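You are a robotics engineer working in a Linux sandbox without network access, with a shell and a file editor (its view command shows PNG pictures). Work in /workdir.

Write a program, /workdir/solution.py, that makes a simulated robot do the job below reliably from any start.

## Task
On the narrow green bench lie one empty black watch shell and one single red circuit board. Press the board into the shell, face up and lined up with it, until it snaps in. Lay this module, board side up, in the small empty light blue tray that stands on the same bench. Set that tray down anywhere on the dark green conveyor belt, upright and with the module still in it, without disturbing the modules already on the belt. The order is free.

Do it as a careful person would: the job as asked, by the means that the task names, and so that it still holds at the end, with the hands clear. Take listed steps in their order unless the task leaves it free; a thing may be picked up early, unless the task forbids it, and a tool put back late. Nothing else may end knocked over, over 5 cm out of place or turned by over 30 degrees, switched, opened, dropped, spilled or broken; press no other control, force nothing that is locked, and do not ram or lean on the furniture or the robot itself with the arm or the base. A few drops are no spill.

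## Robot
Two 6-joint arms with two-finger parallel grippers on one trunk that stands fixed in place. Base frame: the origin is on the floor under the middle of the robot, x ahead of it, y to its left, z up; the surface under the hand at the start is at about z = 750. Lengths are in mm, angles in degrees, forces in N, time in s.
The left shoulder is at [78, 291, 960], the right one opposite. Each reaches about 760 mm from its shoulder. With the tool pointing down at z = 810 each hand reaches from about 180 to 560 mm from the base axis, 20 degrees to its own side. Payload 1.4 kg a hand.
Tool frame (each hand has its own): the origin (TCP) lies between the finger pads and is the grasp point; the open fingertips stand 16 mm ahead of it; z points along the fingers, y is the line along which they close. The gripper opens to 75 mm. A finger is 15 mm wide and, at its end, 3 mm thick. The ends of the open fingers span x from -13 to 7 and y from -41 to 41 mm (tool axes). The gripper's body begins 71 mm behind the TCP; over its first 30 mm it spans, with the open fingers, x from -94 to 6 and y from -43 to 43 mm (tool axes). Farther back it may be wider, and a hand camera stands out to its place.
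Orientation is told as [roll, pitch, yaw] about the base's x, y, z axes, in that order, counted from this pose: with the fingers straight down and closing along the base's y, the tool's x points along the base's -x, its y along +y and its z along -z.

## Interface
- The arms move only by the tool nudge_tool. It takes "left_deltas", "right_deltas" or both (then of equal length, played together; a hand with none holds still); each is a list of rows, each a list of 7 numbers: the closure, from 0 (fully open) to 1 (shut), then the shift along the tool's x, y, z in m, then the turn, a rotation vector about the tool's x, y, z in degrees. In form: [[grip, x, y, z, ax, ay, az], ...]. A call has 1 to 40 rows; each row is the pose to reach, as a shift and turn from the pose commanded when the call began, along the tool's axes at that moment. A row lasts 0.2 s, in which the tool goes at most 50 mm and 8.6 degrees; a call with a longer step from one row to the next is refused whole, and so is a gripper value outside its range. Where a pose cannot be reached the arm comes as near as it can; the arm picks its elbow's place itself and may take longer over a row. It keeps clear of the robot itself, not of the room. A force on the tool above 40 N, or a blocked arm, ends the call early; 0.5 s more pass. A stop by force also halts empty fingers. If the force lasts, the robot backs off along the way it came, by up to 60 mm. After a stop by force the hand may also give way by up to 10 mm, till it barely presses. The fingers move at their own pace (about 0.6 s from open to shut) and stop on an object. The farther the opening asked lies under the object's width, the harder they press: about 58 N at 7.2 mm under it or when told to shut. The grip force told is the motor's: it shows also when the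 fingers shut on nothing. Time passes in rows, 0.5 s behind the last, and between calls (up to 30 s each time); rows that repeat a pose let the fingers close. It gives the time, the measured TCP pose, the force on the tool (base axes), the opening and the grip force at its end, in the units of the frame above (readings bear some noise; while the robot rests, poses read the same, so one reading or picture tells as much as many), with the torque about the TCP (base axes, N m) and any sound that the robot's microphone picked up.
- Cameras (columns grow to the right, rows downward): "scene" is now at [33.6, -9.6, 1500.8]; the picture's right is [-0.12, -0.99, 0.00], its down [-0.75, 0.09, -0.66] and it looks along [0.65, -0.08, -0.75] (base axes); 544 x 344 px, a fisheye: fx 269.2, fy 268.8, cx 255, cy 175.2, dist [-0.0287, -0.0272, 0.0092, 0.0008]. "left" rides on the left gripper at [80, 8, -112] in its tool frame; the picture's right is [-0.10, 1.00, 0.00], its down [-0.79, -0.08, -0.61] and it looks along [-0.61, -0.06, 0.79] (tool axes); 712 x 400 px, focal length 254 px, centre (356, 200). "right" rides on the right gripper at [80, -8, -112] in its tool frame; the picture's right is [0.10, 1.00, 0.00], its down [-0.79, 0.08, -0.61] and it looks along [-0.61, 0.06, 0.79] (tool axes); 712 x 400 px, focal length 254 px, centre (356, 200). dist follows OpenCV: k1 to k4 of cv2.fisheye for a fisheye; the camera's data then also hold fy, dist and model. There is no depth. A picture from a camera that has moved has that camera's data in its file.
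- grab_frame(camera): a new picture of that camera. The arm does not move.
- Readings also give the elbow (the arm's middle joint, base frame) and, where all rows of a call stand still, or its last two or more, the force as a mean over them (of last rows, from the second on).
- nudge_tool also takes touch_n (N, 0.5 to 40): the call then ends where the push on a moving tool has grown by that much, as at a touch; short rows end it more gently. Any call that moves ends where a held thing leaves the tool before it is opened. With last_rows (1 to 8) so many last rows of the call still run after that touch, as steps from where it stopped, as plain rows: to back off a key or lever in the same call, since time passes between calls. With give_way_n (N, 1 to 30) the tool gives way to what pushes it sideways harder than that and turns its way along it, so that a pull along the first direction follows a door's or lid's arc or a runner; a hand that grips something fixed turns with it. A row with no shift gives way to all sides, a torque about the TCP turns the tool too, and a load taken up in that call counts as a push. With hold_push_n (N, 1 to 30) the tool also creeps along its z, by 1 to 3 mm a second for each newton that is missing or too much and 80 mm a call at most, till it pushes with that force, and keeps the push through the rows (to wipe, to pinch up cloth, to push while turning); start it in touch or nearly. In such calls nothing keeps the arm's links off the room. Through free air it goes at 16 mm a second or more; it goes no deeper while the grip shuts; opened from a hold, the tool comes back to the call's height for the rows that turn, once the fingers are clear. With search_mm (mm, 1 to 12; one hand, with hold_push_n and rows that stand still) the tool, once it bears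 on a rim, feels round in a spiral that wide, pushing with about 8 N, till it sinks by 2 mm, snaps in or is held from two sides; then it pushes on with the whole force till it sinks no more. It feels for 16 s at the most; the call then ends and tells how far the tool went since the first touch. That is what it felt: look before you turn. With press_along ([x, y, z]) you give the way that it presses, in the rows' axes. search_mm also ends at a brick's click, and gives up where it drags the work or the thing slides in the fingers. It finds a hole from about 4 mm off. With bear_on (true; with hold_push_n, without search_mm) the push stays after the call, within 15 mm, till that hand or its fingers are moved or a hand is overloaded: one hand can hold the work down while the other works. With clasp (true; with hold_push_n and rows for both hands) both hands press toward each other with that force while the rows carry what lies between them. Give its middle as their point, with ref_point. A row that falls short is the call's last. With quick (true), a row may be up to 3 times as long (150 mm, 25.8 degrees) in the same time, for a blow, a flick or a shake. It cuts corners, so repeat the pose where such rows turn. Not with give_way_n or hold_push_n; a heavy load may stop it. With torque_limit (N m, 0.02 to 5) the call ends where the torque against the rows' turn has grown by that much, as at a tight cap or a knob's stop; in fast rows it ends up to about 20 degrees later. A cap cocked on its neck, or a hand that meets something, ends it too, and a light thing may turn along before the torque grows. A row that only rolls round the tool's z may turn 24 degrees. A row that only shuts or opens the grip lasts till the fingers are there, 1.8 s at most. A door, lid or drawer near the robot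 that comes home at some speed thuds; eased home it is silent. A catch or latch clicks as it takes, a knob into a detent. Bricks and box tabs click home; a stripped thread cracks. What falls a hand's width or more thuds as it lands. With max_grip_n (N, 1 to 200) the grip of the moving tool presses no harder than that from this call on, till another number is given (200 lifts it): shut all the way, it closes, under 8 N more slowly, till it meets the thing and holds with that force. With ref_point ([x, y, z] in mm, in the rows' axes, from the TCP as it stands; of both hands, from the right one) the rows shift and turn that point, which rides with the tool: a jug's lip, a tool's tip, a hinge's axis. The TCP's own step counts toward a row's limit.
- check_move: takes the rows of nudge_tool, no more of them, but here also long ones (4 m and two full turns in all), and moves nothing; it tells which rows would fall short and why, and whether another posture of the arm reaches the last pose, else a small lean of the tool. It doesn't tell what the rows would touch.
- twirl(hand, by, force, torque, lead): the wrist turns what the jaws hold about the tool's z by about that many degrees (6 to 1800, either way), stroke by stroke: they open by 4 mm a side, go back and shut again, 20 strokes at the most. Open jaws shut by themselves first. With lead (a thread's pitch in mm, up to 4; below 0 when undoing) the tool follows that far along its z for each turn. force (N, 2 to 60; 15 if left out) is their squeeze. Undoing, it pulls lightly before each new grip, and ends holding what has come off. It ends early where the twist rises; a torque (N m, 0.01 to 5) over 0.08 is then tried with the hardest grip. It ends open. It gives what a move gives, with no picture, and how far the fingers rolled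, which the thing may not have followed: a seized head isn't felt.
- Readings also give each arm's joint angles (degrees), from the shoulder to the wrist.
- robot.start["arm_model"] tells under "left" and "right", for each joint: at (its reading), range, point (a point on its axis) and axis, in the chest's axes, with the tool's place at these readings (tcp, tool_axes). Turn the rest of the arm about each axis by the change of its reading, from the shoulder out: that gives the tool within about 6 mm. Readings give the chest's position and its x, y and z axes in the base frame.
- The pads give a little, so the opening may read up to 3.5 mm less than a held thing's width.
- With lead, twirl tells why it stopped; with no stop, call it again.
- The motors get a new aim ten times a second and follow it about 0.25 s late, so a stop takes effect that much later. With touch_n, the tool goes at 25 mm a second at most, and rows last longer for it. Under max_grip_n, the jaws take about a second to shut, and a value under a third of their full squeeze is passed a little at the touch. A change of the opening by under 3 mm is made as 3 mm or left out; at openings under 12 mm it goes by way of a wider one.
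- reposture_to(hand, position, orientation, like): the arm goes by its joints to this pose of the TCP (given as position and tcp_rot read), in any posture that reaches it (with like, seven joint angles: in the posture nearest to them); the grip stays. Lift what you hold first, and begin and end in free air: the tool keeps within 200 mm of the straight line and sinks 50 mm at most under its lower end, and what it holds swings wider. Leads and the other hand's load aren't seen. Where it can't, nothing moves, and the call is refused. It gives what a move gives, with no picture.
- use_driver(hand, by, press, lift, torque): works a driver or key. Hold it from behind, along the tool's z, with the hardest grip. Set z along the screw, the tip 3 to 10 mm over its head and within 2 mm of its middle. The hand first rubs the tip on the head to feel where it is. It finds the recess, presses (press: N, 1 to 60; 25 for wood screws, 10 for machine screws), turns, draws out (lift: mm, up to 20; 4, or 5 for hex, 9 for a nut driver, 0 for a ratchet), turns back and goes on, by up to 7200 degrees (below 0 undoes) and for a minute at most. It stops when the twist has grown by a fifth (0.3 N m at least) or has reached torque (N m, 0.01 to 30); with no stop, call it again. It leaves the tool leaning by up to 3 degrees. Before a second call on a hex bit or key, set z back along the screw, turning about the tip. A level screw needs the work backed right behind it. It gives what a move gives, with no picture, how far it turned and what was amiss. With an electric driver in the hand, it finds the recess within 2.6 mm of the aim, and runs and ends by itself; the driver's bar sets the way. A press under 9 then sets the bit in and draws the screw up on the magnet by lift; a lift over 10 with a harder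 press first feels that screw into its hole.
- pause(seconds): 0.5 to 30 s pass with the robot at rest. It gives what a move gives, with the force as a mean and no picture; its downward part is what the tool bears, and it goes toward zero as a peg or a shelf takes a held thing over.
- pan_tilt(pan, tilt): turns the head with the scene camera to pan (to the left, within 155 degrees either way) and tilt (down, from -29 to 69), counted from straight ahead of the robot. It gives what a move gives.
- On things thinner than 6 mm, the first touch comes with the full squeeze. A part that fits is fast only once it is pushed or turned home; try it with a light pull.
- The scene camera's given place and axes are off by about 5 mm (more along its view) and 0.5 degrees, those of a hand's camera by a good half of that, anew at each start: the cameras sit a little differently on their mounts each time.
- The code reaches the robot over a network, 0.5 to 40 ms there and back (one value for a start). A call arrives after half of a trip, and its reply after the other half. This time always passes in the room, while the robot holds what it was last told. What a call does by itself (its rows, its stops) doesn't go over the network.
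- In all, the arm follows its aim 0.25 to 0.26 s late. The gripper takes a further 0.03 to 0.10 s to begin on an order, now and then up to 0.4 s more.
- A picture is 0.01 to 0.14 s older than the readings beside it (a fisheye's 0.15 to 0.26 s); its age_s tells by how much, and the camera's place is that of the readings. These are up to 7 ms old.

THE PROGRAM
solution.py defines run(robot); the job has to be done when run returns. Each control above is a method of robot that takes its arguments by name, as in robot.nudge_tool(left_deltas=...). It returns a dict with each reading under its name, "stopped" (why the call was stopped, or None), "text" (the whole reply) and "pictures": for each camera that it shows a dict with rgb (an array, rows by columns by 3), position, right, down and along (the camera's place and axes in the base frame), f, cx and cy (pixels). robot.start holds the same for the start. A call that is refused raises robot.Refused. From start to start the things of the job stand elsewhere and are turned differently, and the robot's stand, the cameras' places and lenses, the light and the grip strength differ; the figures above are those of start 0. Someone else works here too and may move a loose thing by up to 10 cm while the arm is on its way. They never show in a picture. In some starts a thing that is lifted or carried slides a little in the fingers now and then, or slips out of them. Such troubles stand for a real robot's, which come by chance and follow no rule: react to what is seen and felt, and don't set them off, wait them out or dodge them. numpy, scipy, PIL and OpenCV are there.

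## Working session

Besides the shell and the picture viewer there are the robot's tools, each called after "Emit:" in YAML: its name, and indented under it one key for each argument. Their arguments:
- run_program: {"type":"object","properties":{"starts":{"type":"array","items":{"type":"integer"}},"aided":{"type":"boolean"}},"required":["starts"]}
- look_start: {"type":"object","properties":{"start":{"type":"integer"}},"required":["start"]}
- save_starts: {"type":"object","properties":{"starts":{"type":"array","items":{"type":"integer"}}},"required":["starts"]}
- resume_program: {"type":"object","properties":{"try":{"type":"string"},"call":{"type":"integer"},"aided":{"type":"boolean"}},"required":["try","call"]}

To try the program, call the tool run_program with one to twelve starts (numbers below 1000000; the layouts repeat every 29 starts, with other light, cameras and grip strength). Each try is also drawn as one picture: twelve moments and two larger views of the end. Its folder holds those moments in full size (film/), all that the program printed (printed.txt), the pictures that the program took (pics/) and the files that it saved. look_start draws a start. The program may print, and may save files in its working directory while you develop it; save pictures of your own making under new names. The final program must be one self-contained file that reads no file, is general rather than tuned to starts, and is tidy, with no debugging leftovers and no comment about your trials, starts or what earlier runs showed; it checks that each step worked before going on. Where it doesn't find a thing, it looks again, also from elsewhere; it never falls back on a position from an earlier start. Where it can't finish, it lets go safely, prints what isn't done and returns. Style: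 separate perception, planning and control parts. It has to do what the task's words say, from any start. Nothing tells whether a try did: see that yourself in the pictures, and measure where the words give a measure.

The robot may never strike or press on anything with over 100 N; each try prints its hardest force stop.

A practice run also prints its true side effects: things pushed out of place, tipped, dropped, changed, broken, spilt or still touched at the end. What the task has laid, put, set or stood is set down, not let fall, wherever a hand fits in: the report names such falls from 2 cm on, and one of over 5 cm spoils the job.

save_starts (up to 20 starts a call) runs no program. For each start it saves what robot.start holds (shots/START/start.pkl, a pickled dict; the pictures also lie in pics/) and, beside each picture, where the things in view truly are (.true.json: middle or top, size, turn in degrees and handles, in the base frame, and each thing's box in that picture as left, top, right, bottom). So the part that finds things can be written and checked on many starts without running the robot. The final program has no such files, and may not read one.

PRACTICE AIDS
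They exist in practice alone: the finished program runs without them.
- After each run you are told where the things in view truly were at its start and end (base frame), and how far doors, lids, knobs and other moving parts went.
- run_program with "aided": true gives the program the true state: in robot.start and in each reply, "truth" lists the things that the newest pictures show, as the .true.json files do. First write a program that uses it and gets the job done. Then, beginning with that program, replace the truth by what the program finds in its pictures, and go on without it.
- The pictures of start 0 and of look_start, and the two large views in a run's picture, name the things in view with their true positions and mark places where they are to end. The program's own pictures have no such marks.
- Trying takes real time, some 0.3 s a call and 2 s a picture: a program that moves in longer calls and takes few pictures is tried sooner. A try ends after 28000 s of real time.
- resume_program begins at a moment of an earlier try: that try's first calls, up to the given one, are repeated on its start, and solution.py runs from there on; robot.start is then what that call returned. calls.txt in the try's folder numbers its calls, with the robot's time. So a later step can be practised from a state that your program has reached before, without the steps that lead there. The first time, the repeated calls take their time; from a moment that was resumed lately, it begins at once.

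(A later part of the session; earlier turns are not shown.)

```bash
cd /workdir; cat src/a_common.py src/b_shapes.py src/c_fit.py src/f_arm.py
```

```text
"""Press a circuit board into a watch shell, lay the module in the tray, set the tray on the belt.

Lengths are in mm, angles in degrees and poses are 4 x 4 matrices.
"""
from dataclasses import dataclass, field

import cv2
import numpy as np
from scipy.spatial.transform import Rotation
from scipy.special import ndtr

BENCH_Z = 750.0
TIP_Z = 16.0
FULL_GAP = 75.0
HANDS = ("right", "left")


class Trouble(Exception):
    """A step did not work out."""


# --------------------------------------------------------------------------------------
# Geometry
# --------------------------------------------------------------------------------------

def shift(x=0.0, y=0.0, z=0.0):
    pose = np.eye(4)
    pose[:3, 3] = x, y, z
    return pose


def turn(x=0.0, y=0.0, z=0.0):
    """A turn about the fixed x, y and z axes, in that order."""
    pose = np.eye(4)
    pose[:3, :3] = Rotation.from_euler("xyz", [x, y, z], degrees=True).as_matrix()
    return pose


def from_twist(twist):
    """The pose for a shift and a rotation vector."""
    pose = shift(*twist[:3])
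    pose[:3, :3] = Rotation.from_rotvec(twist[3:], degrees=True).as_matrix()
    return pose


def to_twist(pose):
    return np.r_[pose[:3, 3], Rotation.from_matrix(pose[:3, :3]).as_rotvec(degrees=True)]


def inv(pose):
    return np.linalg.inv(pose)


def apply(pose, points):
    return np.asarray(points, float) @ pose[:3, :3].T + pose[:3, 3]


def yaw_of(pose):
    return float(np.degrees(np.arctan2(pose[1, 0], pose[0, 0])))


def tilt_of(pose):
    return float(np.degrees(np.arccos(np.clip(pose[2, 2], -1, 1))))


def wrap(angle, period=360.0):
    return (angle + period / 2) % period - period / 2


def norm(vector):
    return float(np.linalg.norm(vector))


def rectangle(x, y, length, width):
    return np.array([[-1, -1], [1, -1], [1, 1], [-1, 1]]) * [length / 2, width / 2] + [x, y]


def disc(x, y, radius, corners=10):
    angle = np.arange(corners) * 2 * np.pi / corners
    return np.c_[np.cos(angle), np.sin(angle)] * radius + [x, y]


def rounded(length, width, radius):
    arcs = []
    for quarter, side in enumerate([(1, 1), (-1, 1), (-1, -1), (1, -1)]):
        angle = (np.linspace(0, 1, 4) + quarter) * np.pi / 2
        middle = np.array(side) * [length / 2 - radius, width / 2 - radius]
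        arcs.append(np.c_[np.cos(angle), np.sin(angle)] * radius + middle)
    return np.vstack(arcs)


def at(outline, *heights):
    """The points of a flat outline at one or more heights."""
    return np.vstack([np.c_[outline, np.full(len(outline), z)] for z in heights])


DOWN = turn(y=180)


# --------------------------------------------------------------------------------------
# Perception: the shapes of the things
# --------------------------------------------------------------------------------------
# A shape is a list of convex layers (material, points, role), painted first to last.
# Layers with the role "inside" show only through the layer with the role "window".

SHELL_SIZE = np.array([38.6, 32.8, 8.5])
PCB_SIZE = np.array([32.0, 26.0])
PCB_SEAT_Z = 4.5
CELL = shift(32.0, 1.55, 1.07) @ turn(-1.8, 7.0, 8.25)
CELL_SIZE = np.array([19.2, 16.7, 3.75])
MOTOR = shift(-6.3, 22.7, 4.85) @ turn(x=23.5)


def shell_shape():
    """Origin under the middle; x points away from the orange patch."""
    top, opening = rounded(37.3, 31.3, 6.3), rounded(34.7, 28.8, 4.5)
    body = np.vstack([at(rounded(38.1, 31.6, 6.3), 0), at(rounded(38.9, 33.0, 6.3), 6.2), at(top, 8.5)])
    layers = [("wall", body, ""), ("rim", at(top, 8.5), ""), ("inner", at(opening, 8.5), "window"),
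              ("floor", at(opening, 1.5), "inside"),
              ("display", at(rectangle(0, 0, 27.6, 21.55), 2.7), "inside"),
              ("patch", at(rectangle(-8.77, 0, 7.8, 12.15), 2.8), "inside")]
    layers += [(f"glue{j}", at(rectangle(0, 13.05 * j, 24.4, 1.8), 4.0), "inside") for j in (-1, 1)]
    layers += [(f"stud{i}{j}", at(disc(16.5 * i, 13.45 * j, 0.9), 8.83), "")
               for i in (-1, 1) for j in (-1, 1)]
    return layers


def board_shape(role=""):
    """Origin on the middle of the red face; x points to the battery cell."""
    outline = np.array([[-16, -13.05], [16, -13.05], [16, 13.05], [-10.95, 13.05], [-16, 8.0]])
    pads = rectangle(-2.04, -4.06, 15.5, 3.76)
    parts = [("pcb", at(outline, -0.8, 0)), ("pink", at(rectangle(10.9, 6.8, 8.5, 3.85), 0)),
             ("print", at(rectangle(5.54, -1.68, 6.6, 2.2), 0))]
    for x, y in ((-13.24, -10.24), (12.26, 10.38), (-13.17, 10.12)):
        parts += [("ring", at(disc(x, y, 1.46), 0)), ("hole", at(disc(x, y, 0.6, 6), 0))]
    parts += [("chip", at(rectangle(-1.8, 1.58, 5.0, 5.0), 0, 0.5)),
              ("chip", at(rectangle(7.73, -6.73, 2.55, 2.55), 0, 0.6)),
              ("plug", at(rectangle(-12.64, -0.97, 2.74, 11.35), 0, 1.67)),
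              ("plug", at(rectangle(-1.64, -9.89, 7.3, 2.6), 0, 1.53)),
              ("chip", at(pads, 0, 1.45)), ("pads", at(pads, 1.45)),
              ("can", at(rectangle(4.18, 7.23, 3.07, 3.07), 0, 1.0)),
              ("can", at(rectangle(11.18, 5.17, 3.6, 4.36), 0, 2.2)),
              ("blob", at(disc(12.83, -0.22, 2.67), 1.07))]
    cell = rectangle(0, 0, *CELL_SIZE[:2])
    return [(material, points, role) for material, points in parts] + [
        ("cell side", apply(CELL, at(cell, -CELL_SIZE[2], 0)), ""),
        ("cell", apply(CELL, at(cell, 0)), ""),
        ("tape", apply(CELL, at(rectangle(-6.98, 0, 5.24, CELL_SIZE[1]), 0)), ""),
        ("motor side", apply(MOTOR, at(disc(0, 0, 4.34, 12), -2.7, 0)), ""),
        ("motor", apply(MOTOR, at(disc(0, 0, 3.94, 12), 0)), "")]


def finger_section(gap, side, levels):
    """Corners of a piece of finger; a level is (tool z, far x, thickness)."""
    return np.array([[x, side * (gap / 2 + y), z]
                     for z, far, thick in levels for x in (7.0, far) for y in (0.5, 0.5 + thick)])


FINGER_LEVELS = [(TIP_Z, -4.5, 2.15), (-10.0, -28.0, 6.75), (-60.0, -94.0, 24.0)]


def fingertip_shape(gap):
    return [(f"finger{side}", finger_section(gap, side, FINGER_LEVELS[:2]), "") for side in (-1, 1)]


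SHELL, BOARD, SEATED_BOARD = shell_shape(), board_shape(), board_shape("inside")


# --------------------------------------------------------------------------------------
# Perception: pictures, and fitting shapes to them
# --------------------------------------------------------------------------------------

@dataclass
class Photo:
    """A picture, the pose of its camera and the pixels that the robot does not hide."""
    rgb: np.ndarray
    pose: np.ndarray
    focal: np.ndarray
    centre: np.ndarray
    dist: np.ndarray = None
    free: np.ndarray = None

    def project(self, points):
        local = apply(inv(self.pose), points)
        radius = np.hypot(local[..., 0], local[..., 1])[..., None] + 1e-9
        if self.dist is None:
            return local[..., :2] / np.maximum(local[..., 2:], 1.0) * self.focal + self.centre
        angle = np.arctan2(radius, local[..., 2:])
        angle = angle * (1 + sum(k * angle ** (2 * i + 2) for i, k in enumerate(self.dist)))
        return local[..., :2] / radius * angle * self.focal + self.centre


@dataclass
class Body:
    """A shape, its supposed pose and how far that may be off along and about its own axes."""
    shape: list
    pose: np.ndarray
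    doubt: tuple = (20, 20, 20, 4, 4, 20)


@dataclass
class Match:
    """Fitted poses, the mean misfit of the pixels, and the colour and seen area of each material."""
    poses: list
    misfit: float
    colour: dict = field(default_factory=dict)
    area: dict = field(default_factory=dict)

    @property
    def pose(self):
        return self.poses[0]


def coverage(corners, size, blur):
    """How much of each pixel the blurred convex hull of the corners covers: (slices, shares)."""
    hull = corners[cv2.convexHull(corners.astype(np.float32), returnPoints=False)[:, 0]]
    low = np.maximum(np.floor(hull.min(0) - 3 * blur).astype(int), 0)
    high = np.minimum(np.ceil(hull.max(0) + 3 * blur).astype(int) + 1, size[::-1])
    if (high <= low).any() or len(hull) < 3:
        return (slice(0, 0), slice(0, 0)), np.zeros((0, 0))
    edges = np.roll(hull, -1, 0) - hull
    inward = np.c_[-edges[:, 1], edges[:, 0]] / (np.linalg.norm(edges, axis=1)[:, None] + 1e-9)
    across = inward[:, :1] * (np.arange(low[0], high[0]) - hull[:, :1])
    along = inward[:, 1:] * (np.arange(low[1], high[1]) - hull[:, 1:])
    depth = (across[:, None, :] + along[:, :, None]).min(0)
    return (slice(low[1], high[1]), slice(low[0], high[0])), ndtr(depth / blur)


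class ShapeFit:
    """Moves bodies until their painted image matches a photo.

    Each material takes the even colour that fits best, so the light does not matter.
    """
    LENS_BLUR = 0.73
    OUTLIER = 40.0
    PIXEL_NOISE = 40.0
    PROBES = np.array([0.03, 0.03, 0.03, 0.1, 0.1, 0.1])

    def __init__(self, photo, bodies):
        self.photo, self.bodies = photo, bodies
        self.materials = sorted({layer[0] for body in bodies for layer in body.shape})

    def run(self, softening=(3, 3, 2, 2, 1, 1, 0, 0, 0, 0)):
        poses = [body.pose for body in self.bodies]
        stiffness = 1 / np.concatenate([body.doubt for body in self.bodies]).astype(float) ** 2
        for soft in softening:
            if not self._compare(poses, soft):
                return Match(poses, np.inf)
            slopes = self._slopes(poses) / (self.PIXEL_NOISE * (1 + soft))
            errors = self.errors / (self.PIXEL_NOISE * (1 + soft))
            strayed = np.concatenate([to_twist(inv(b.pose) @ p) for b, p in zip(self.bodies, poses)])
            step = np.linalg.solve(slopes.T @ slopes + np.diag(stiffness),
                                   slopes.T @ errors - stiffness * strayed)
            poses = [pose @ from_twist(part) for pose, part in zip(poses, step.reshape(-1, 6))]
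        if not self._compare(poses, 0):
            return Match(poses, np.inf)
        seen = self.basis.sum(0)
        return Match(poses, self.misfit, dict(zip(self.materials, self.colours)),
                     dict(zip(self.materials, seen)))

    def _layers(self, body, pose):
        counts = np.cumsum([len(points) for _, points, _ in body.shape])[:-1]
        pixels = self.photo.project(apply(pose, np.vstack([points for _, points, _ in body.shape])))
        return [(material, role) + coverage(corners - self.corner, self.size, self.blur)
                for (material, _, role), corners in zip(body.shape, np.split(pixels, counts))]

    def _paint(self, layers_of_bodies):
        """One image of shares for each material, then some for a smooth background."""
        layers = [layer for group in layers_of_bodies for layer in group]
        shares = np.zeros((len(self.materials),) + self.size)
        rest, window = np.ones(self.size), np.zeros(self.size)
        for _, role, box, share in layers:
            if role == "window":
                window[box] = share
        for material, role, box, share in reversed(layers):
            share = (np.minimum(share, window[box]) if role == "inside" else share) * rest[box]
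            shares[self.materials.index(material)][box] += share
            rest[box] -= share
        return np.concatenate([shares, rest * self.ramps]).reshape(len(shares) + len(self.ramps), -1).T

    def _compare(self, poses, soft):
        """Paint the bodies, choose the colours and weigh the pixels. False if too little is seen."""
        points = np.vstack([apply(pose, layer[1]) for body, pose in zip(self.bodies, poses)
                            for layer in body.shape])
        pixels, margin = self.photo.project(points), 6 + 2 * soft
        low = np.maximum(np.floor(pixels.min(0) - margin), 0).astype(int)
        high = np.minimum(np.ceil(pixels.max(0) + margin), self.photo.rgb.shape[1::-1]).astype(int)
        if (high - low < 8).any():
            return False
        box = slice(low[1], high[1]), slice(low[0], high[0])
        self.corner, self.size = low, (high[1] - low[1], high[0] - low[0])
        self.blur = np.hypot(self.LENS_BLUR, soft)
        y, x = np.mgrid[-1:1:self.size[0] * 1j, -1:1:self.size[1] * 1j]
        self.ramps = np.array([np.ones(self.size), x, y, x * y, x * x, y * y])
        self.layers = [self._layers(body, pose) for body, pose in zip(self.bodies, poses)]
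        basis = self._paint(self.layers)
        covered = (basis[:, len(self.materials)] < 0.7).reshape(self.size).astype(np.uint8)
        used = cv2.dilate(covered, np.ones((7 + 2 * soft,) * 2)) > 0
        image, free = self.photo.rgb[box].astype(np.float32), self.photo.free[box].astype(np.float32)
        if soft:
            spread = cv2.GaussianBlur(free, (0, 0), soft)[..., None]
            image = cv2.GaussianBlur(image * free[..., None], (0, 0), soft) / (spread + 1e-6)
        self.used = (used & (free > 0)).ravel()
        if self.used.sum() < 60:
            return False
        self.basis, image = basis[self.used], image.reshape(-1, 3)[self.used]
        weights = np.ones(len(image))
        for _ in range(3):
            weighted = self.basis.T * weights
            self.solver = np.linalg.solve(weighted @ self.basis + 1e-3 * np.eye(len(weighted)), weighted)
            self.colours = self.solver @ image
            errors = image - self.basis @ self.colours
            excess = (errors ** 2).sum(1) / self.OUTLIER ** 2
            weights = 1 / (1 + excess)
        self.roots = np.sqrt(weights)[:, None]
        self.errors, self.misfit = (errors * self.roots).ravel(), float(np.log1p(excess).mean())
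        return True

    def _slopes(self, poses):
        columns = []
        for index, (body, pose) in enumerate(zip(self.bodies, poses)):
            for probe in np.diag(self.PROBES):
                layers = list(self.layers)
                layers[index] = self._layers(body, pose @ from_twist(probe))
                change = (self._paint(layers)[self.used] - self.basis) @ self.colours / probe.sum()
                columns.append(((change - self.basis @ (self.solver @ change)) * self.roots).ravel())
        return np.array(columns).T


def nominal_mount(hand):
    """The pose of a hand's camera in its tool frame, as designed."""
    side = 1 if hand == "right" else -1
    axes = [[0.0975 * side, 0.9952, 0], [-0.7869, 0.0771 * side, -0.6122], [-0.6093, 0.0597 * side, 0.7907]]
    mount = shift(80, -7.85 * side, -112)
    mount[:3, :3] = Rotation.from_matrix(np.array(axes).T).as_matrix()
    return mount


def photo_from(picture, pose=None):
    if pose is None:
        pose = shift(*picture["position"])
        pose[:3, :3] = np.array([picture["right"], picture["down"], picture["along"]]).T
    focal = np.array([picture["f"], picture.get("fy", picture["f"])])
    centre = np.array([picture["cx"], picture["cy"]]) - 0.5
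    rgb = np.asarray(picture["rgb"])
    return Photo(rgb, pose, focal, centre, picture.get("dist"), np.ones(rgb.shape[:2], bool))


def fill_hull(photo, points, margin=0):
    """The mask of the pixels that show the convex hull of the points."""
    mask = np.zeros(photo.free.shape, np.uint8)
    pixels = np.clip(photo.project(points), -3000, 3000)
    cv2.fillConvexPoly(mask, cv2.convexHull(np.round(pixels * 8).astype(np.int32)), 1, shift=3)
    return cv2.dilate(mask, np.ones((2 * margin + 1,) * 2)) > 0


def hand_photo(picture, tool, mount, gap):
    """A hand camera's picture, with the gripper masked out."""
    photo = photo_from(picture, tool @ mount)
    for side in (-1, 1):
        for levels in (FINGER_LEVELS[:2], FINGER_LEVELS[1:]):
            photo.free &= ~fill_hull(photo, apply(tool, finger_section(gap, side, levels)), 1)
    photo.free &= ~fill_hull(photo, apply(tool, at(rectangle(-43, 0, 102, 124), -52, -100)), 2)
    return photo


def fit_mount(shots, mount):
    """Correct a camera's place by where it sees its own fingertips; shots are (picture, gap)."""
    rays = []
    for picture, gap in shots:
        for layer in fingertip_shape(gap):
            photo, tip = photo_from(picture, mount), layer[1][0]
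            column, row = np.round(photo.project(tip)).astype(int)
            photo.free[:] = False
            photo.free[row - 14:row + 24, column - 20:column + 20] = True
            match = ShapeFit(photo, [Body([layer], np.eye(4), (3, 3, 0.01, 0.01, 0.01, 0.01))]).run()
            if match.misfit < 0.25:
                ray = apply(match.pose, tip) - mount[:3, 3]
                rays.append((tip, np.eye(3) - np.outer(ray, ray) / (ray @ ray)))
    if len(rays) < 2:
        return None
    leash = np.eye(3) * (0.1 / 2.5) ** 2
    place = np.linalg.solve(sum(across for _, across in rays) + leash,
                            sum(across @ tip for tip, across in rays) + leash @ mount[:3, 3])
    return shift(*(place - mount[:3, 3])) @ mount


class Chain:
    """The kinematics of one arm."""
    MOVING = [0, 1, 3, 4, 5, 6]

    def __init__(self, model, chest):
        self.home = np.array(model["at"])[self.MOVING]
        self.limits = np.array(model["range"])[self.MOVING]
        self.points = np.array(model["point"])[self.MOVING] + chest
        axes = np.array(model["axis"])[self.MOVING]
        self.axes = axes / np.linalg.norm(axes, axis=1)[:, None]
        self.crosses = np.array([np.cross(np.eye(3), axis) for axis in self.axes])
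        self.tool = shift(*(np.array(model["tcp"]) + chest))
        self.tool[:3, :3] = Rotation.from_matrix(np.array(model["tool_axes"]).T).as_matrix()

    def forward(self, joints):
        """The tool's pose, and each joint's point and axis."""
        frame, points, axes = np.eye(4), np.empty((6, 3)), np.empty((6, 3))
        for i, angle in enumerate(np.radians(joints - self.home)):
            points[i], axes[i] = apply(frame, self.points[i]), frame[:3, :3] @ self.axes[i]
            cross, link = self.crosses[i], np.eye(4)
            link[:3, :3] += np.sin(angle) * cross + (1 - np.cos(angle)) * cross @ cross
            link[:3, 3] = self.points[i] - link[:3, :3] @ self.points[i]
            frame = frame @ link
        return frame @ self.tool, points, axes

    def solve(self, pose, joints):
        """The joint angles for a pose, from a guess; None if it is not reached."""
        for _ in range(25):
            tool, points, axes = self.forward(joints)
            error = np.r_[pose[:3, 3] - tool[:3, 3],
                          200 * Rotation.from_matrix(pose[:3, :3] @ tool[:3, :3].T).as_rotvec()]
            if norm(error) < 0.02:
                return joints
            slopes = np.c_[np.cross(axes, tool[:3, 3] - points), 200 * axes].T
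            step = np.degrees(np.linalg.solve(slopes.T @ slopes + 25 * np.eye(6), slopes.T @ error))
            joints = joints + step * min(1.0, 30 / np.abs(step).max())
            joints[2] = max(joints[2], 15.0)
        return None
```

```bash
cd /workdir; cat dev/xarm.py dev/e1.py; cat tab.py
```

```text
import pickle
np.set_printoptions(precision=2,suppress=True,linewidth=200)
BN='wet-glued red circuit board'; SN='wet-glued watch module'; TN='small light blue tray'
LOG=[]
def dump(): pickle.dump(LOG,open('log.pkl','wb'))
def thing(r,name):
    for t in r['truth']:
        if t['name']==name and 'centre' in t: return t
class X:
    def __init__(s,robot,hand):
        s.robot,s.hand,s.r=robot,hand,robot.start; s.aim=s.pose; s.grip=0.; s.mount=nominal_mount(hand)
    @property
    def pose(s): return shift(*s.r[s.hand+'_position'])@turn(*s.r[s.hand+'_tcp_rot'])@DOWN
    @property
    def gap(s): return s.r[s.hand+'_finger_gap']
    def send(s,aim,step=35,hold=0,say='',**kw):
        d=to_twist(inv(s.aim)@aim); n=int(max(1,np.ceil(norm(d[:3])/step),np.ceil(norm(d[3:])/7.5)))
        rows=[[float(v) for v in [s.grip,*(d[:3]*k/n/1000),*(d[3:]*k/n)]] for k in range(1,n+1)]; rows+=[rows[-1]]*hold
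        r=s.r=s.robot.nudge_tool(**{s.hand+'_deltas':rows},**kw); s.aim=aim; h=s.hand
        extra=[l for l in r['text'].split('\n') if not l.startswith(('t:','left_','right_','chest','head','stops so',h+' joints allow'))]
        if r['stopped'] or any('out of reach' in l for l in extra) or 'hold_push_n' in kw: s.aim=s.pose
        if say or extra: print(say,'pos',r[h+'_position'],r[h+'_tcp_rot'],'lag',to_twist(inv(aim)@s.pose),'F',r[h+'_force'],'gap',s.gap,r[h+'_grasp_force'],'t',r['t'],extra)
    def goto(s,T,tries=4,tol=.6):
        s.send(T if norm(T[:3,3]-s.pose[:3,3])>15 else T@inv(s.pose)@s.aim)
        for k in range(tries):
            e=to_twist(inv(s.pose)@T)
            if norm(e[:3])<tol and norm(e[3:])<.7: break
            s.send(s.aim@from_twist(e*.8))
        print('   goto err',to_twist(inv(s.pose)@T),k)
    def setgap(s,g,**kw): s.grip=float(np.clip(1-g/75,0,1)); s.send(s.aim,hold=4,say=f'gap{g}',**kw)
    def shot(s,tag=''):
        r=s.robot.grab_frame(camera=s.hand); s.last=r
        LOG.append((tag,dict(r),{k:v for k,v in s.r.items() if k!='pictures'},s.mount)); return r['pictures'][s.hand]
    def photo(s,tag=''): return hand_photo(s.shot(tag),s.pose,s.mount,s.gap)
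    def calib(s):
        shots=[(s.shot('cal'),s.gap)]
        for g in (50,28): s.setgap(g); shots.append((s.shot('cal'),s.gap))
        m=fit_mount(shots,s.mount); print('mount',m[:3,3]-s.mount[:3,3]); s.mount=m
def recentre(photo,pose,kind):
    r,g,b=[photo.rgb[...,i].astype(float) for i in range(3)]
    anchor=apply(pose,[0,0,0] if kind=='b' else [-8.8,0,2.8]); uv=photo.project(anchor)
    m=((r>1.5*g)&(r>70)&(r>b)&(b>0.6*g)) if kind=='b' else ((r>1.15*g)&(g>1.3*b)&(r>70))
    m=cv2.morphologyEx(m.astype('u1'),cv2.MORPH_CLOSE,np.ones((7,7) if kind=='b' else (1,1)))
    n,lab,st,ce=cv2.connectedComponentsWithStats(m)
    c=[i for i in range(1,n) if np.hypot(*(ce[i]-uv))<40]
    i=max(c,key=lambda i:st[i,4]); ys,xs=np.nonzero(lab==i)
    M=cv2.moments(cv2.convexHull(np.c_[xs,ys])); m=np.array([M['m10'],M['m01']])/M['m00']
    d=photo.pose[:3,:3]@np.r_[(m-photo.centre)/photo.focal,1]; c=photo.pose[:3,3]
    return shift(*(c+d*(anchor[2]-c[2])/d[2]-anchor))@pose
def true_board(r):
    t=thing(r,BN); return shift(*t['centre'][:2],753.3)@turn(z=t['yaw'])@shift(-13.2,-7.3)@turn(0.5,-2.2)
def true_shell(r):
    t=thing(r,SN); return shift(*t['centre'][:2],750)@turn(z=t['yaw'])
def desc(T): return f'{T[:3,3]} tilt {tilt_of(T):.1f} yaw {yaw_of(T):.1f}'
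def tr(r): return [(n[-12:],t['centre'],t['yaw'],t['tilt'],t['foot_top_z']) for n in (BN,SN) for t in [thing(r,n)] if t]
def run(robot):
    try: job(robot)
    finally: dump()
REST=turn(0.5,-2.2)
def job(robot):
    A=X(robot,'right'); L=X(robot,'left'); L.send(shift(250,330,955)@DOWN)
    B=true_board(robot.start)
    G=inv(REST)@shift(32-1.25*0,1.55,-3.3)@turn(z=8.25)@shift(1.25,0,TIP_Z)@DOWN
    def grasp(B,h): return B@inv(REST)@shift(z=h)@REST@G
    A.send(shift(340,-120,830)@DOWN); A.send(grasp(B,45)); A.calib()
    ph=A.photo('b'); B=recentre(ph,true_board(A.last),'b')
    for h in (15,8,8):
        m=ShapeFit(ph,[Body(BOARD,B)]).run(); B=m.pose; print('board',desc(B),m.misfit,'tool err',to_twist(inv(G)@inv(B)@A.pose),tr(A.last))
        A.goto(grasp(B,h)); ph=A.photo('b')
    A.send(A.aim@shift(z=16),step=1.5,touch_n=4,say='touch')
    ph=A.photo('touch'); m=ShapeFit(ph,[Body(BOARD,B)]).run(); B=m.pose; print('board',desc(B),m.misfit,'tool err',to_twist(inv(G)@inv(B)@A.pose),tr(A.last))
    A.setgap(0,max_grip_n=20)
    ph=A.photo('grip'); m=ShapeFit(ph,[Body(BOARD,B)]).run(); B=m.pose; print('board',desc(B),m.misfit,'tool err',to_twist(inv(G)@inv(B)@A.pose),tr(A.last))
    H=inv(A.pose)@B
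    A.send(shift(z=25)@A.aim,step=8,say='lift')
    ph=A.photo('lift'); m=ShapeFit(ph,[Body(BOARD,A.pose@H)]).run(); B=m.pose; print('board',desc(B),m.misfit,'tool err',to_twist(inv(G)@inv(B)@A.pose),tr(A.last))
    H=inv(A.pose)@B
    S=true_shell(A.last if thing(A.last,SN) else robot.start)
    A.send(S@shift(25,0,40)@inv(H))
    ph=A.photo('s'); S=recentre(ph,true_shell(A.last),'s')
    for h in (22,13,13):
        m=ShapeFit(ph,[Body(SHELL,S),Body(BOARD,A.pose@H,(2,2,2,3,3,3))]).run(); S,B=m.poses; H=inv(A.pose)@B
        print('shell',desc(S),m.misfit,'rel',to_twist(inv(S)@B),'H',to_twist(inv(G)@inv(H)),tr(A.last))
        A.goto(S@shift(0,0,h)@inv(H)); ph=A.photo('s')
    m=ShapeFit(ph,[Body(SHELL,S,(2,2,2,1,1,2)),Body(BOARD,A.pose@H,(2,2,2,3,3,3))]).run(); S,B=m.poses; print('rel',to_twist(inv(S)@B))
    A.send(A.aim@shift(z=16),step=1.5,touch_n=4,say='touch')
    ph=A.photo('in'); m=ShapeFit(ph,[Body(SHELL,S,(2,2,2,1,1,2)),Body(SEATED_BOARD,A.pose@H,(2,2,2,3,3,3))]).run(); S,B=m.poses; print('rel',to_twist(inv(S)@B),tr(A.last))
    A.setgap(30)
    ph=A.photo('rel'); m=ShapeFit(ph,[Body(SHELL,S,(2,2,2,1,1,2)),Body(SEATED_BOARD,B,(2,2,2,3,3,3))]).run(); S,B=m.poses; print('rel',to_twist(inv(S)@B),tr(A.last))
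    A.send(shift(z=25)@A.aim,step=8,say='lift'); A.setgap(0,max_grip_n=200)
    P=lambda h:S@shift(1.25,0,h+TIP_Z)@DOWN
    A.goto(P(20)); ph=A.photo('pre'); m=ShapeFit(ph,[Body(SHELL,S,(2,2,2,1,1,2)),Body(SEATED_BOARD,B,(2,2,2,3,3,3))]).run(); S,B=m.poses; print('rel',to_twist(inv(S)@B),tr(A.last))
    A.goto(P(13)); A.send(A.aim@shift(z=16),step=1.5,touch_n=4,say='touch'); print('tip',to_twist(inv(P(0))@A.pose))
    for f in (5,10,15,20,25):
        A.send(A.aim,hold=6,hold_push_n=f,say=f'push{f}'); A.shot('push'); print('tip',to_twist(inv(P(0))@A.pose),tr(A.last))
    A.send(shift(z=25)@A.aim,step=8,say='lift'); A.setgap(75)
    ph=A.photo('post'); m=ShapeFit(ph,[Body(SHELL,S,(2,2,2,1,1,2)),Body(SEATED_BOARD,B,(2,2,2,3,3,3))]).run(); S,B=m.poses; print('rel',to_twist(inv(S)@B),tr(A.last))
import json,pickle
for s in range(32):
    T={}
    for c in ['scene','right','left']:
        for t in json.load(open(f'shots/{s}/pics/000_{c}.true.json'))['things']:
            if 'centre' in t: T[(t['name'],tuple(t['centre']))]=t
    st=pickle.load(open(f'shots/{s}/start.pkl','rb'))
    print('==',s,st['left_position'],st['right_position'],st['head pan, tilt'],st['chest position'])
    nb=[]
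    for (n,c),t in sorted(T.items()):
        if n=='red circuit board': nb.append(c); continue
        if n.startswith('fitted'):continue
        print('   ',n,t['centre'],t['size'],t['yaw'],t['tilt'],t['foot_top_z'])
    print('    bin',nb[:2])
```

Emit:
run_program:
  starts: [10]
  aided: true

```text
start 10: the program ran to its end; ended at 75 s after 80 calls; force stops 0; side effects: far module/cap is still touched; picture: runs/008_start10/film.png
truly, at the start (base frame, mm): wet-glued watch module middle [329.0, -41.0, 755.0], turned 40.0 degrees; small light blue tray top [377.0, 95.0, 754.0], turned 154.0 degrees; small light blue tray middle [377.0, 95.0, 774.0], turned 154.0 degrees; green conveyor belt middle [716.0, 0.0, 711.0], turned 90.0 degrees; wet-glued red circuit board middle [412.0, -127.0, 754.0], turned 90.0 degrees; red circuit board middle [324.0, -386.0, 792.0], turned 118.0 degrees; red circuit board middle [293.0, -378.0, 779.0], turned 26.0 degrees; red circuit board middle [285.0, -389.0, 786.0], turned 68.0 degrees; red circuit board middle [382.0, -396.0, 782.0], turned 158.0 degrees; red circuit board middle [360.0, -397.0, 786.0], turned 84.0 degrees; red circuit board middle [399.0, -413.0, 801.0], turned 38.0 degrees; red circuit board middle [279.0, -404.0, 794.0], turned -158.0 degrees; red circuit board middle [305.0, -420.0, 789.0], turned 23.0 degrees; red circuit board middle [387.0, -418.0, 785.0], turned -24.0 degrees; red circuit board middle [303.0, -426.0, 786.0], turned -60.0 degrees; red circuit board middle [302.0, -412.0, 783.0], turned -45.0 degrees
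truly, at the end (base frame, mm): wet-glued watch module middle [314.0, -22.0, 754.0], turned 48.0 degrees; small light blue tray top [377.0, 95.0, 754.0], turned 154.0 degrees; small light blue tray middle [377.0, 95.0, 774.0], turned 154.0 degrees; green conveyor belt middle [716.0, 0.0, 711.0], turned 90.0 degrees; wet-glued red circuit board middle [320.0, -3.0, 762.0], turned 48.0 degrees; fitted red circuit board middle [601.0, -208.0, 758.0], turned 125.0 degrees; black watch module middle [603.0, -223.0, 751.0], turned 125.0 degrees; red circuit board middle [360.0, -397.0, 786.0], turned 84.0 degrees; red circuit board middle [382.0, -396.0, 782.0], turned 158.0 degrees; red circuit board middle [279.0, -404.0, 794.0], turned -158.0 degrees; red circuit board middle [442.0, -410.0, 782.0], turned 144.0 degrees; red circuit board middle [399.0, -413.0, 801.0], turned 38.0 degrees; red circuit board middle [303.0, -426.0, 786.0], turned -60.0 degrees; red circuit board middle [387.0, -418.0, 785.0], turned -24.0 degrees; fitted red circuit board middle [619.0, 223.0, 752.0], turned -94.0 degrees; red circuit board middle [358.0, -444.0, 789.0], turned -180.0 degrees
, 38.0, 13, [750.0, 773.0]), ('watch module', [326.0, -43.0, 755.0], 39.0, 0, [750.0, 759.0])]
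   goto err [ 0.4  -0.2  -0.65  0.05 -0.12 -0.06] 3
touch pos [327.6, -37.9, 782.7] [-8.4, 2.3, 38.6] lag [ -2.06   0.69 -16.37   0.12  -0.72   0.18] F [1.1, 1.0, -0.5] gap 0.0 41.3 t 60.6 ["stopped in row 2 (right hand): the force on the tool changed by as much as was asked; the commanded pose now lies on the row's line, as far along as the tool got"]
tip [ -0.43   0.1  -12.04   0.05   0.03   0.07]
push5 pos [328.2, -38.4, 775.5] [-8.3, 1.9, 38.8] lag [-0.45  0.29  7.22 -0.09 -0.42 -0.14] F [-2.6, -0.5, 5.5] gap 0.0 41.8 t 62.5 []
tip [-0.87  0.39 -4.81 -0.05 -0.4  -0.07] [('ircuit board', [336.0, -25.0, 762.0], 39.0, 12, [751.0, 773.0]), ('watch module', [326.0, -43.0, 754.0], 39.0, 0, [750.0, 759.0])]
push10 pos [328.1, -38.4, 774.6] [-8.3, 1.9, 38.9] lag [ 0.05  0.19  0.88  0.   -0.01 -0.1 ] F [-1.4, 2.1, 11.1] gap 0.0 42.0 t 64.5 []
tip [-0.83  0.58 -3.93 -0.04 -0.41 -0.17] [('ircuit board', [336.0, -25.0, 762.0], 39.0, 12, [751.0, 773.0]), ('watch module', [326.0, -43.0, 754.0], 39.0, 0, [750.0, 759.0])]
push15 pos [328.2, -38.4, 774.2] [-8.2, 2.0, 39.1] lag [-0.09 -0.    0.4  -0.09  0.07 -0.21] F [-3.1, -0.3, 15.5] gap 0.0 41.4 t 66.5 []
tip [-0.92  0.58 -3.53 -0.14 -0.34 -0.38] [('ircuit board', [336.0, -25.0, 762.0], 39.0, 12, [751.0, 773.0]), ('watch module', [326.0, -43.0, 754.0], 39.0, 0, [750.0, 759.0])]
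push20 pos [328.2, -38.5, 773.7] [-8.2, 2.0, 39.2] lag [ 0.05 -0.01  0.51  0.   -0.01 -0.1 ] F [-3.3, 1.1, 20.6] gap 0.0 41.6 t 68.5 []
tip [-0.88  0.57 -3.02 -0.13 -0.36 -0.48] [('ircuit board', [336.0, -25.0, 762.0], 39.0, 12, [751.0, 773.0]), ('watch module', [326.0, -43.0, 754.0], 39.0, 0, [750.0, 759.0])]
push25 pos [328.3, -38.8, 773.3] [-8.1, 2.1, 39.4] lag [ 0.1  -0.24  0.44 -0.09  0.07 -0.21] F [-6.0, 0.3, 24.4] gap 0.0 42.0 t 70.5 []
tip [-0.79  0.34 -2.58 -0.22 -0.29 -0.69] [('ircuit board', [336.0, -25.0, 762.0], 39.0, 12, [751.0, 773.0]), ('watch module', [326.0, -43.0, 754.0], 39.0, 0, [750.0, 759.0])]
lift pos [328.5, -38.8, 774.5] [-8.1, 2.1, 39.4] lag [-1.03  3.22 23.56  0.    0.    0.  ] F [-0.2, 4.1, 14.3] gap 0.0 41.5 t 71.9 []
gap75 pos [330.3, -42.6, 781.2] [-8.8, 2.5, 39.6] lag [ 0.24 -1.75 17.54  0.71  0.37 -0.26] F [3.5, 1.3, 3.1] gap 74.2 0.1 t 74.6 []
rel [ 1.29 -4.41 12.14 16.31 10.22 11.16] [('ircuit board', [320.0, -3.0, 762.0], 48.0, 11, [751.0, 773.0]), ('watch module', [314.0, -22.0, 754.0], 48.0, 0, [750.0, 759.0])]
```

```bash
cd /workdir; cat runs/008_start10/printed.txt | cut -c1-330; ls runs/008_start10/pics; cat dev/sheet.py dev/crop.py
```

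```text
gap50 pos [418.0, -108.1, 814.3] [-0.3, -0.2, 97.7] lag [ 1.19 -0.26 -3.3   0.3  -0.2   0.55] F [-1.8, -1.1, 0.3] gap 50.2 0.0 t 8.4 []
gap28 pos [418.1, -108.0, 814.3] [-0.3, -0.1, 97.9] lag [ 1.1  -0.38 -3.3   0.3  -0.1   0.35] F [-2.3, -2.2, 1.2] gap 28.1 0.0 t 10.2 []
mount [ 1.16 -0.29 -4.08]
board [ 418.95 -141.97  750.95] tilt 0.7 yaw 89.4 0.6011602287412071 tool err [  1.11  -0.48 -51.56   0.42  -1.67  -0.28] [('ircuit board', [412.0, -127.0, 754.0], 90.0, 2, [748.0, 760.0]), ('watch module', [329.0, -41.0, 755.0], 40.0, 0, [750.0, 759.0])]
   goto err [ 0.18  0.08 -0.81 -0.02 -0.03  0.08] 3
board [ 419.92 -141.99  751.32] tilt 0.7 yaw 89.4 0.6888747768422131 tool err [ -0.25   0.97 -13.93   0.23  -0.17  -0.07] [('ircuit board', [412.0, -127.0, 754.0], 90.0, 2, [748.0, 760.0]), ('watch module', [329.0, -41.0, 755.0], 40.0, 0, [750.0, 759.0])]
   goto err [ 0.87  0.93  0.66 -0.13 -0.03 -0.03] 3
board [ 419.94 -141.87  751.13] tilt 0.8 yaw 89.3 0.6303122011693665 tool err [-0.81 -0.86 -8.75  0.07  0.18 -0.08] [('ircuit board', [412.0, -127.0, 754.0], 90.0, 2, [748.0, 760.0]), ('watch module', [329.0, -41.0, 755.0], 40.0, 0, [750.0, 759.0])]
   goto err [ 0.1   0.26  0.13  0.04 -0.08 -0.02] 1
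touch pos [418.2, -108.3, 769.7] [0.3, 1.7, 97.5] lag [ -0.09  -1.2  -17.87   0.3    0.08   0.22] F [2.1, 1.2, -0.1] gap 28.1 0.0 t 21.3 ["stopped in row 3 (right hand): the force on the tool changed by as much as was asked; the commanded pose now lies on the row's line, as far along as the tool got"]
board [ 420.27 -142.23  751.07] tilt 1.1 yaw 89.2 0.6755294954703656 tool err [-0.27  0.95 -6.84  0.39  0.2  -0.07] [('ircuit board', [412.0, -127.0, 754.0], 90.0, 2, [748.0, 760.0]), ('watch module', [329.0, -41.0, 755.0], 40.0, 0, [750.0, 759.0])]
gap0 pos [415.3, -109.1, 769.5] [0.8, 1.9, 97.8] lag [ 0.41  2.98  0.23 -0.49  0.2  -0.3 ] F [-4.9, -2.4, 0.4] gap 15.8 15.8 t 24.3 []
board [ 416.61 -142.69  751.38] tilt 0.7 yaw 89.0 0.6174360157430547 tool err [ 0.21  0.21 -6.43 -0.57  0.18 -0.59] [('ircuit board', [409.0, -128.0, 754.0], 90.0, 2, [748.0, 761.0]), ('watch module', [329.0, -41.0, 755.0], 40.0, 0, [750.0, 759.0])]
lift pos [413.9, -111.8, 787.6] [1.4, 2.1, 97.7] lag [ 2.7   4.68  7.21 -1.09  0.4  -0.19] F [-2.7, -2.2, -1.9] gap 15.8 15.9 t 26.0 []
board [ 415.   -145.54  769.92] tilt 1.4 yaw 89.0 0.6740661430115149 tool err [ 0.15  0.27 -6.16 -0.25  0.19 -0.45] [('ircuit board', [407.0, -129.0, 772.0], 90.0, 2, [766.0, 779.0]), ('watch module', [329.0, -41.0, 755.0], 40.0, 0, [750.0, 759.0])]
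shell [326.07 -42.2  749.18] tilt 1.8 yaw 39.7 0.424819377461973 rel [26.04 -0.41 45.3  -1.47 -1.76  0.38] H [ 0.13  0.14 -6.14 -0.71  0.3  -0.53] [('ircuit board', [355.0, -10.0, 795.0], 41.0, 3, [788.0, 801.0]), ('watch module', [329.0, -41.0, 755.0], 40.0, 0, [750.0, 759.0])]
   goto err [ 0.82  1.07  0.5  -0.02  0.32 -0.09] 3
shell [328.53 -43.57 750.06] tilt 2.6 yaw 39.6 0.6216151624252947 rel [-0.24  1.52 21.2   1.16 -1.48  0.07] H [ 0.15  0.23 -6.2  -0.24  0.47 -0.43] [('ircuit board', [334.0, -25.0, 772.0], 40.0, 2, [765.0, 778.0]), ('watch module', [329.0, -41.0, 755.0], 40.0, 0, [750.0, 759.0])]
   goto err [-0.05  0.33 -1.07 -0.16 -0.06 -0.12] 3
shell [328.01 -44.17 754.66] tilt 5.2 yaw 38.4 0.6574541640694893 rel [ 1.21 -0.92  7.26  4.69  1.99  1.26] H [ 0.34 -0.01 -6.43 -0.88  0.09 -0.39] [('ircuit board', [336.0, -27.0, 762.0], 40.0, 1, [757.0, 768.0]), ('watch module', [329.0, -41.0, 755.0], 40.0, 0, [750.0, 759.0])]
   goto err [ 0.74  0.25  0.59  0.    0.07 -0.09] 3
rel [ 1.83 -1.24 15.35  2.01  0.82  0.28]
touch pos [353.6, -17.8, 784.1] [-4.3, 3.3, 46.8] lag [ 1.94  0.11 -9.7  -0.34  0.61 -0.19] F [-2.2, -3.0, 0.2] gap 15.8 16.2 t 45.8 ["stopped in row 4 (right hand): the force on the tool changed by as much as was asked; the commanded pose now lies on the row's line, as far along as the tool got"]
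rel [4.55 0.   6.36 4.04 1.51 0.12] [('ircuit board', [336.0, -25.0, 767.0], 39.0, 4, [760.0, 774.0]), ('watch module', [326.0, -43.0, 755.0], 39.0, 0, [750.0, 759.0])]
gap30 pos [354.0, -17.8, 784.1] [-4.4, 3.2, 46.6] lag [-0.27 -0.29  0.01  0.09 -0.08  0.21] F [2.4, 2.3, -0.1] gap 30.0 0.1 t 48.7 []
rel [ 7.22  0.99  1.07  7.75 14.92 -1.14] [('ircuit board', [337.0, -24.0, 762.0], 38.0, 13, [750.0, 773.0]), ('watch module', [326.0, -43.0, 755.0], 39.0, 0, [750.0, 759.0])]
lift pos [351.0, -20.9, 801.5] [-4.4, 3.9, 46.7] lag [3.6  0.36 7.81 0.09 0.61 0.05] F [-0.5, 0.2, -2.9] gap 30.0 0.0 t 50.6 []
gap0 pos [352.0, -20.6, 802.8] [-4.4, 3.7, 46.7] lag [ 2.77 -0.26  6.51  0.09  0.41  0.07] F [2.0, 1.6, -1.2] gap 0.0 41.4 t 52.4 []
   goto err [ 0.14 -0.45 -0.01 -0.06  0.1  -0.03] 3
rel [ 4.37 -0.58  7.56  7.72 12.38 -0.76] [('ircuit board', [337.0, -24.0, 762.0], 38.0, 13, [750.0, 773.0]), ('watch module', [326.0, -43.0, 755.0], 39.0, 0, [750.0, 759.0])]
   goto err [ 0.4  -0.2  -0.65  0.05 -0.12 -0.06] 3
touch pos [327.6, -37.9, 782.7] [-8.4, 2.3, 38.6] lag [ -2.06   0.69 -16.37   0.12  -0.72   0.18] F [1.1, 1.0, -0.5] gap 0.0 41.3 t 60.6 ["stopped in row 2 (right hand): the force on the tool changed by as much as was asked; the commanded pose now lies on the row's line, as far along as the tool got"]
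tip [ -0.43   0.1  -12.04   0.05   0.03   0.07]
push5 pos [328.2, -38.4, 775.5] [-8.3, 1.9, 38.8] lag [-0.45  0.29  7.22 -0.09 -0.42 -0.14] F [-2.6, -0.5, 5.5] gap 0.0 41.8 t 62.5 []
tip [-0.87  0.39 -4.81 -0.05 -0.4  -0.07] [('ircuit board', [336.0, -25.0, 762.0], 39.0, 12, [751.0, 773.0]), ('watch module', [326.0, -43.0, 754.0], 39.0, 0, [750.0, 759.0])]
push10 pos [328.1, -38.4, 774.6] [-8.3, 1.9, 38.9] lag [ 0.05  0.19  0.88  0.   -0.01 -0.1 ] F [-1.4, 2.1, 11.1] gap 0.0 42.0 t 64.5 []
tip [-0.83  0.58 -3.93 -0.04 -0.41 -0.17] [('ircuit board', [336.0, -25.0, 762.0], 39.0, 12, [751.0, 773.0]), ('watch module', [326.0, -43.0, 754.0], 39.0, 0, [750.0, 759.0])]
push15 pos [328.2, -38.4, 774.2] [-8.2, 2.0, 39.1] lag [-0.09 -0.    0.4  -0.09  0.07 -0.21] F [-3.1, -0.3, 15.5] gap 0.0 41.4 t 66.5 []
tip [-0.92  0.58 -3.53 -0.14 -0.34 -0.38] [('ircuit board', [336.0, -25.0, 762.0], 39.0, 12, [751.0, 773.0]), ('watch module', [326.0, -43.0, 754.0], 39.0, 0, [750.0, 759.0])]
push20 pos [328.2, -38.5, 773.7] [-8.2, 2.0, 39.2] lag [ 0.05 -0.01  0.51  0.   -0.01 -0.1 ] F [-3.3, 1.1, 20.6] gap 0.0 41.6 t 68.5 []
tip [-0.88  0.57 -3.02 -0.13 -0.36 -0.48] [('ircuit board', [336.0, -25.0, 762.0], 39.0, 12, [751.0, 773.0]), ('watch module', [326.0, -43.0, 754.0], 39.0, 0, [750.0, 759.0])]
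push25 pos [328.3, -38.8, 773.3] [-8.1, 2.1, 39.4] lag [ 0.1  -0.24  0.44 -0.09  0.07 -0.21] F [-6.0, 0.3, 24.4] gap 0.0 42.0 t 70.5 []
tip [-0.79  0.34 -2.58 -0.22 -0.29 -0.69] [('ircuit board', [336.0, -25.0, 762.0], 39.0, 12, [751.0, 773.0]), ('watch module', [326.0, -43.0, 754.0], 39.0, 0, [750.0, 759.0])]
lift pos [328.5, -38.8, 774.5] [-8.1, 2.1, 39.4] lag [-1.03  3.22 23.56  0.    0.    0.  ] F [-0.2, 4.1, 14.3] gap 0.0 41.5 t 71.9 []
gap75 pos [330.3, -42.6, 781.2] [-8.8, 2.5, 39.6] lag [ 0.24 -1.75 17.54  0.71  0.37 -0.26] F [3.5, 1.3, 3.1] gap 74.2 0.1 t 74.6 []
rel [ 1.29 -4.41 12.14 16.31 10.22 11.16] [('ircuit board', [320.0, -3.0, 762.0], 48.0, 11, [751.0, 773.0]), ('watch module', [314.0, -22.0, 754.0], 48.0, 0, [750.0, 759.0])]
000_left.json
000_left.png
000_right.json
000_right.png
000_scene.json
000_scene.png
005_right.json
005_right.png
007_right.json
007_right.png
009_right.json
009_right.png
010_right.json
010_right.png
017_right.json
017_right.png
024_right.json
024_right.png
027_right.json
027_right.png
029_right.json
029_right.png
032_right.json
032_right.png
034_right.json
034_right.png
036_right.json
036_right.png
043_right.json
043_right.png
050_right.json
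050_right.png
057_right.json
057_right.png
060_right.json
060_right.png
062_right.json
062_right.png
070_right.json
070_right.png
080_right.json
080_right.png
082_right.json
082_right.png
084_right.json
084_right.png
087_right.json
087_right.png
089_right.json
089_right.png
093_right.json
093_right.png
import sys,pickle,cv2,numpy as np,glob,os
# usage: sheet.py rundir [cols] [scale] [names...]
d=sys.argv[1]; cols=int(sys.argv[2]); sc=float(sys.argv[3])
fs=sorted(glob.glob(d+'/pics/*.png'))
if len(sys.argv)>4: fs=[f for f in fs if any(os.path.basename(f).startswith(n) for n in sys.argv[4:])]
else: fs=[f for f in fs if not os.path.basename(f).startswith('000')]
T=[]
for f in fs:
    im=cv2.imread(f); c=np.zeros((400,712,3),np.uint8); c[:im.shape[0],:im.shape[1]]=im
    c=cv2.resize(c,None,fx=sc,fy=sc,interpolation=cv2.INTER_AREA if sc<1 else cv2.INTER_CUBIC)
    cv2.putText(c,os.path.basename(f)[:-4],(5,15),0,0.5,(0,255,255),1); T.append(c)
while len(T)%cols: T.append(T[0]*0)
cv2.imwrite('pics/sheet.png',np.vstack([np.hstack(T[i:i+cols]) for i in range(0,len(T),cols)]))
import sys,cv2,numpy as np
# usage: crop.py cols scale size file:cx:cy ...
cols=int(sys.argv[1]); sc=float(sys.argv[2]); w,h=map(int,sys.argv[3].split('x'))
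T=[]
for a in sys.argv[4:]:
    f,cx,cy=a.split(':'); im=cv2.imread(f)
    c=cv2.getRectSubPix(im,(w,h),(int(cx)-0.5*(w%2==0),int(cy)-0.5*(h%2==0)))
    c=cv2.resize(c,None,fx=sc,fy=sc,interpolation=cv2.INTER_CUBIC)
    cv2.putText(c,f.split('/')[-1][:-4],(5,15),0,0.5,(0,255,255),1); T.append(c)
while len(T)%cols: T.append(T[0]*0)
cv2.imwrite('pics/crop.png',np.vstack([np.hstack(T[i:i+cols]) for i in range(0,len(T),cols)]))
```

View /workdir/runs/008_start10/film.png

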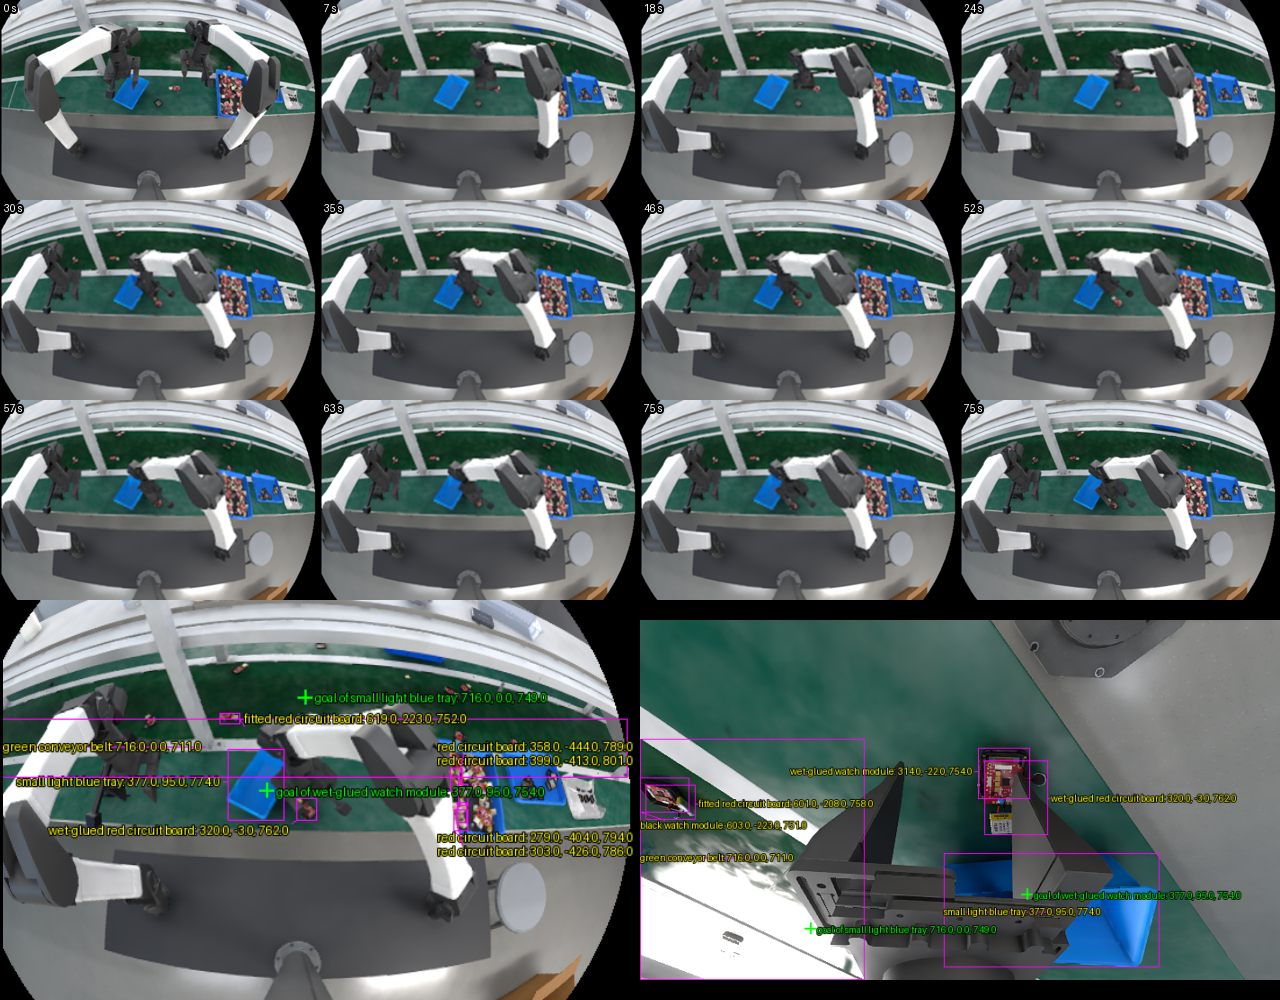

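```bash
cd /workdir; python3 dev/crop.py 4 2.5 150x150 $(for n in 029 032 034 036 043 050 057 060 062 070 089 093; do echo runs/008_start10/pics/${n}_right.png:365:170; done); cat runs/008_start10/calls.txt | cut -c1-200 | head -100
```

```text
1 1.9 s nudge_tool
2 3.3 s nudge_tool
3 6.6 s nudge_tool
4 6.7 s grab_frame
5 8.4 s nudge_tool
6 8.5 s grab_frame
7 10.2 s nudge_tool
8 10.2 s grab_frame
9 10.4 s grab_frame
10 11.3 s nudge_tool
11 12.1 s nudge_tool
12 12.8 s nudge_tool
13 13.6 s nudge_tool
14 14.3 s nudge_tool
15 14.3 s grab_frame
16 15.3 s nudge_tool
17 16.0 s nudge_tool
18 16.8 s nudge_tool
19 17.5 s nudge_tool
20 18.3 s nudge_tool
21 18.3 s grab_frame
22 19.3 s nudge_tool
23 20.0 s nudge_tool
24 20.1 s grab_frame
25 21.3 s nudge_tool
26 21.3 s grab_frame
27 24.3 s nudge_tool
28 24.4 s grab_frame
29 26.0 s nudge_tool
30 26.1 s grab_frame
31 28.6 s nudge_tool
32 28.6 s grab_frame
33 30.1 s nudge_tool
34 30.9 s nudge_tool
35 32.1 s nudge_tool
36 32.8 s nudge_tool
37 33.7 s nudge_tool
38 33.7 s grab_frame
39 35.3 s nudge_tool
40 36.4 s nudge_tool
41 37.2 s nudge_tool
42 38.3 s nudge_tool
43 39.1 s nudge_tool
44 39.1 s grab_frame
45 40.6 s nudge_tool
46 41.5 s nudge_tool
47 42.3 s nudge_tool
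48 43.1 s nudge_tool
49 43.8 s nudge_tool
50 43.9 s grab_frame
51 45.8 s nudge_tool
52 45.8 s grab_frame
53 48.7 s nudge_tool
54 48.7 s grab_frame
55 50.6 s nudge_tool
56 52.4 s nudge_tool
57 53.3 s nudge_tool
58 54.0 s nudge_tool
59 54.8 s nudge_tool
60 55.5 s nudge_tool
61 55.6 s grab_frame
62 56.6 s nudge_tool
63 57.4 s nudge_tool
64 58.1 s nudge_tool
65 58.9 s nudge_tool
66 59.6 s nudge_tool
67 60.6 s nudge_tool
68 62.5 s nudge_tool
69 62.6 s grab_frame
70 64.5 s nudge_tool
71 64.6 s grab_frame
72 66.5 s nudge_tool
73 66.6 s grab_frame
74 68.5 s nudge_tool
75 68.5 s grab_frame
76 70.5 s nudge_tool
77 70.5 s grab_frame
78 71.9 s nudge_tool
79 74.6 s nudge_tool
80 74.6 s grab_frame
```

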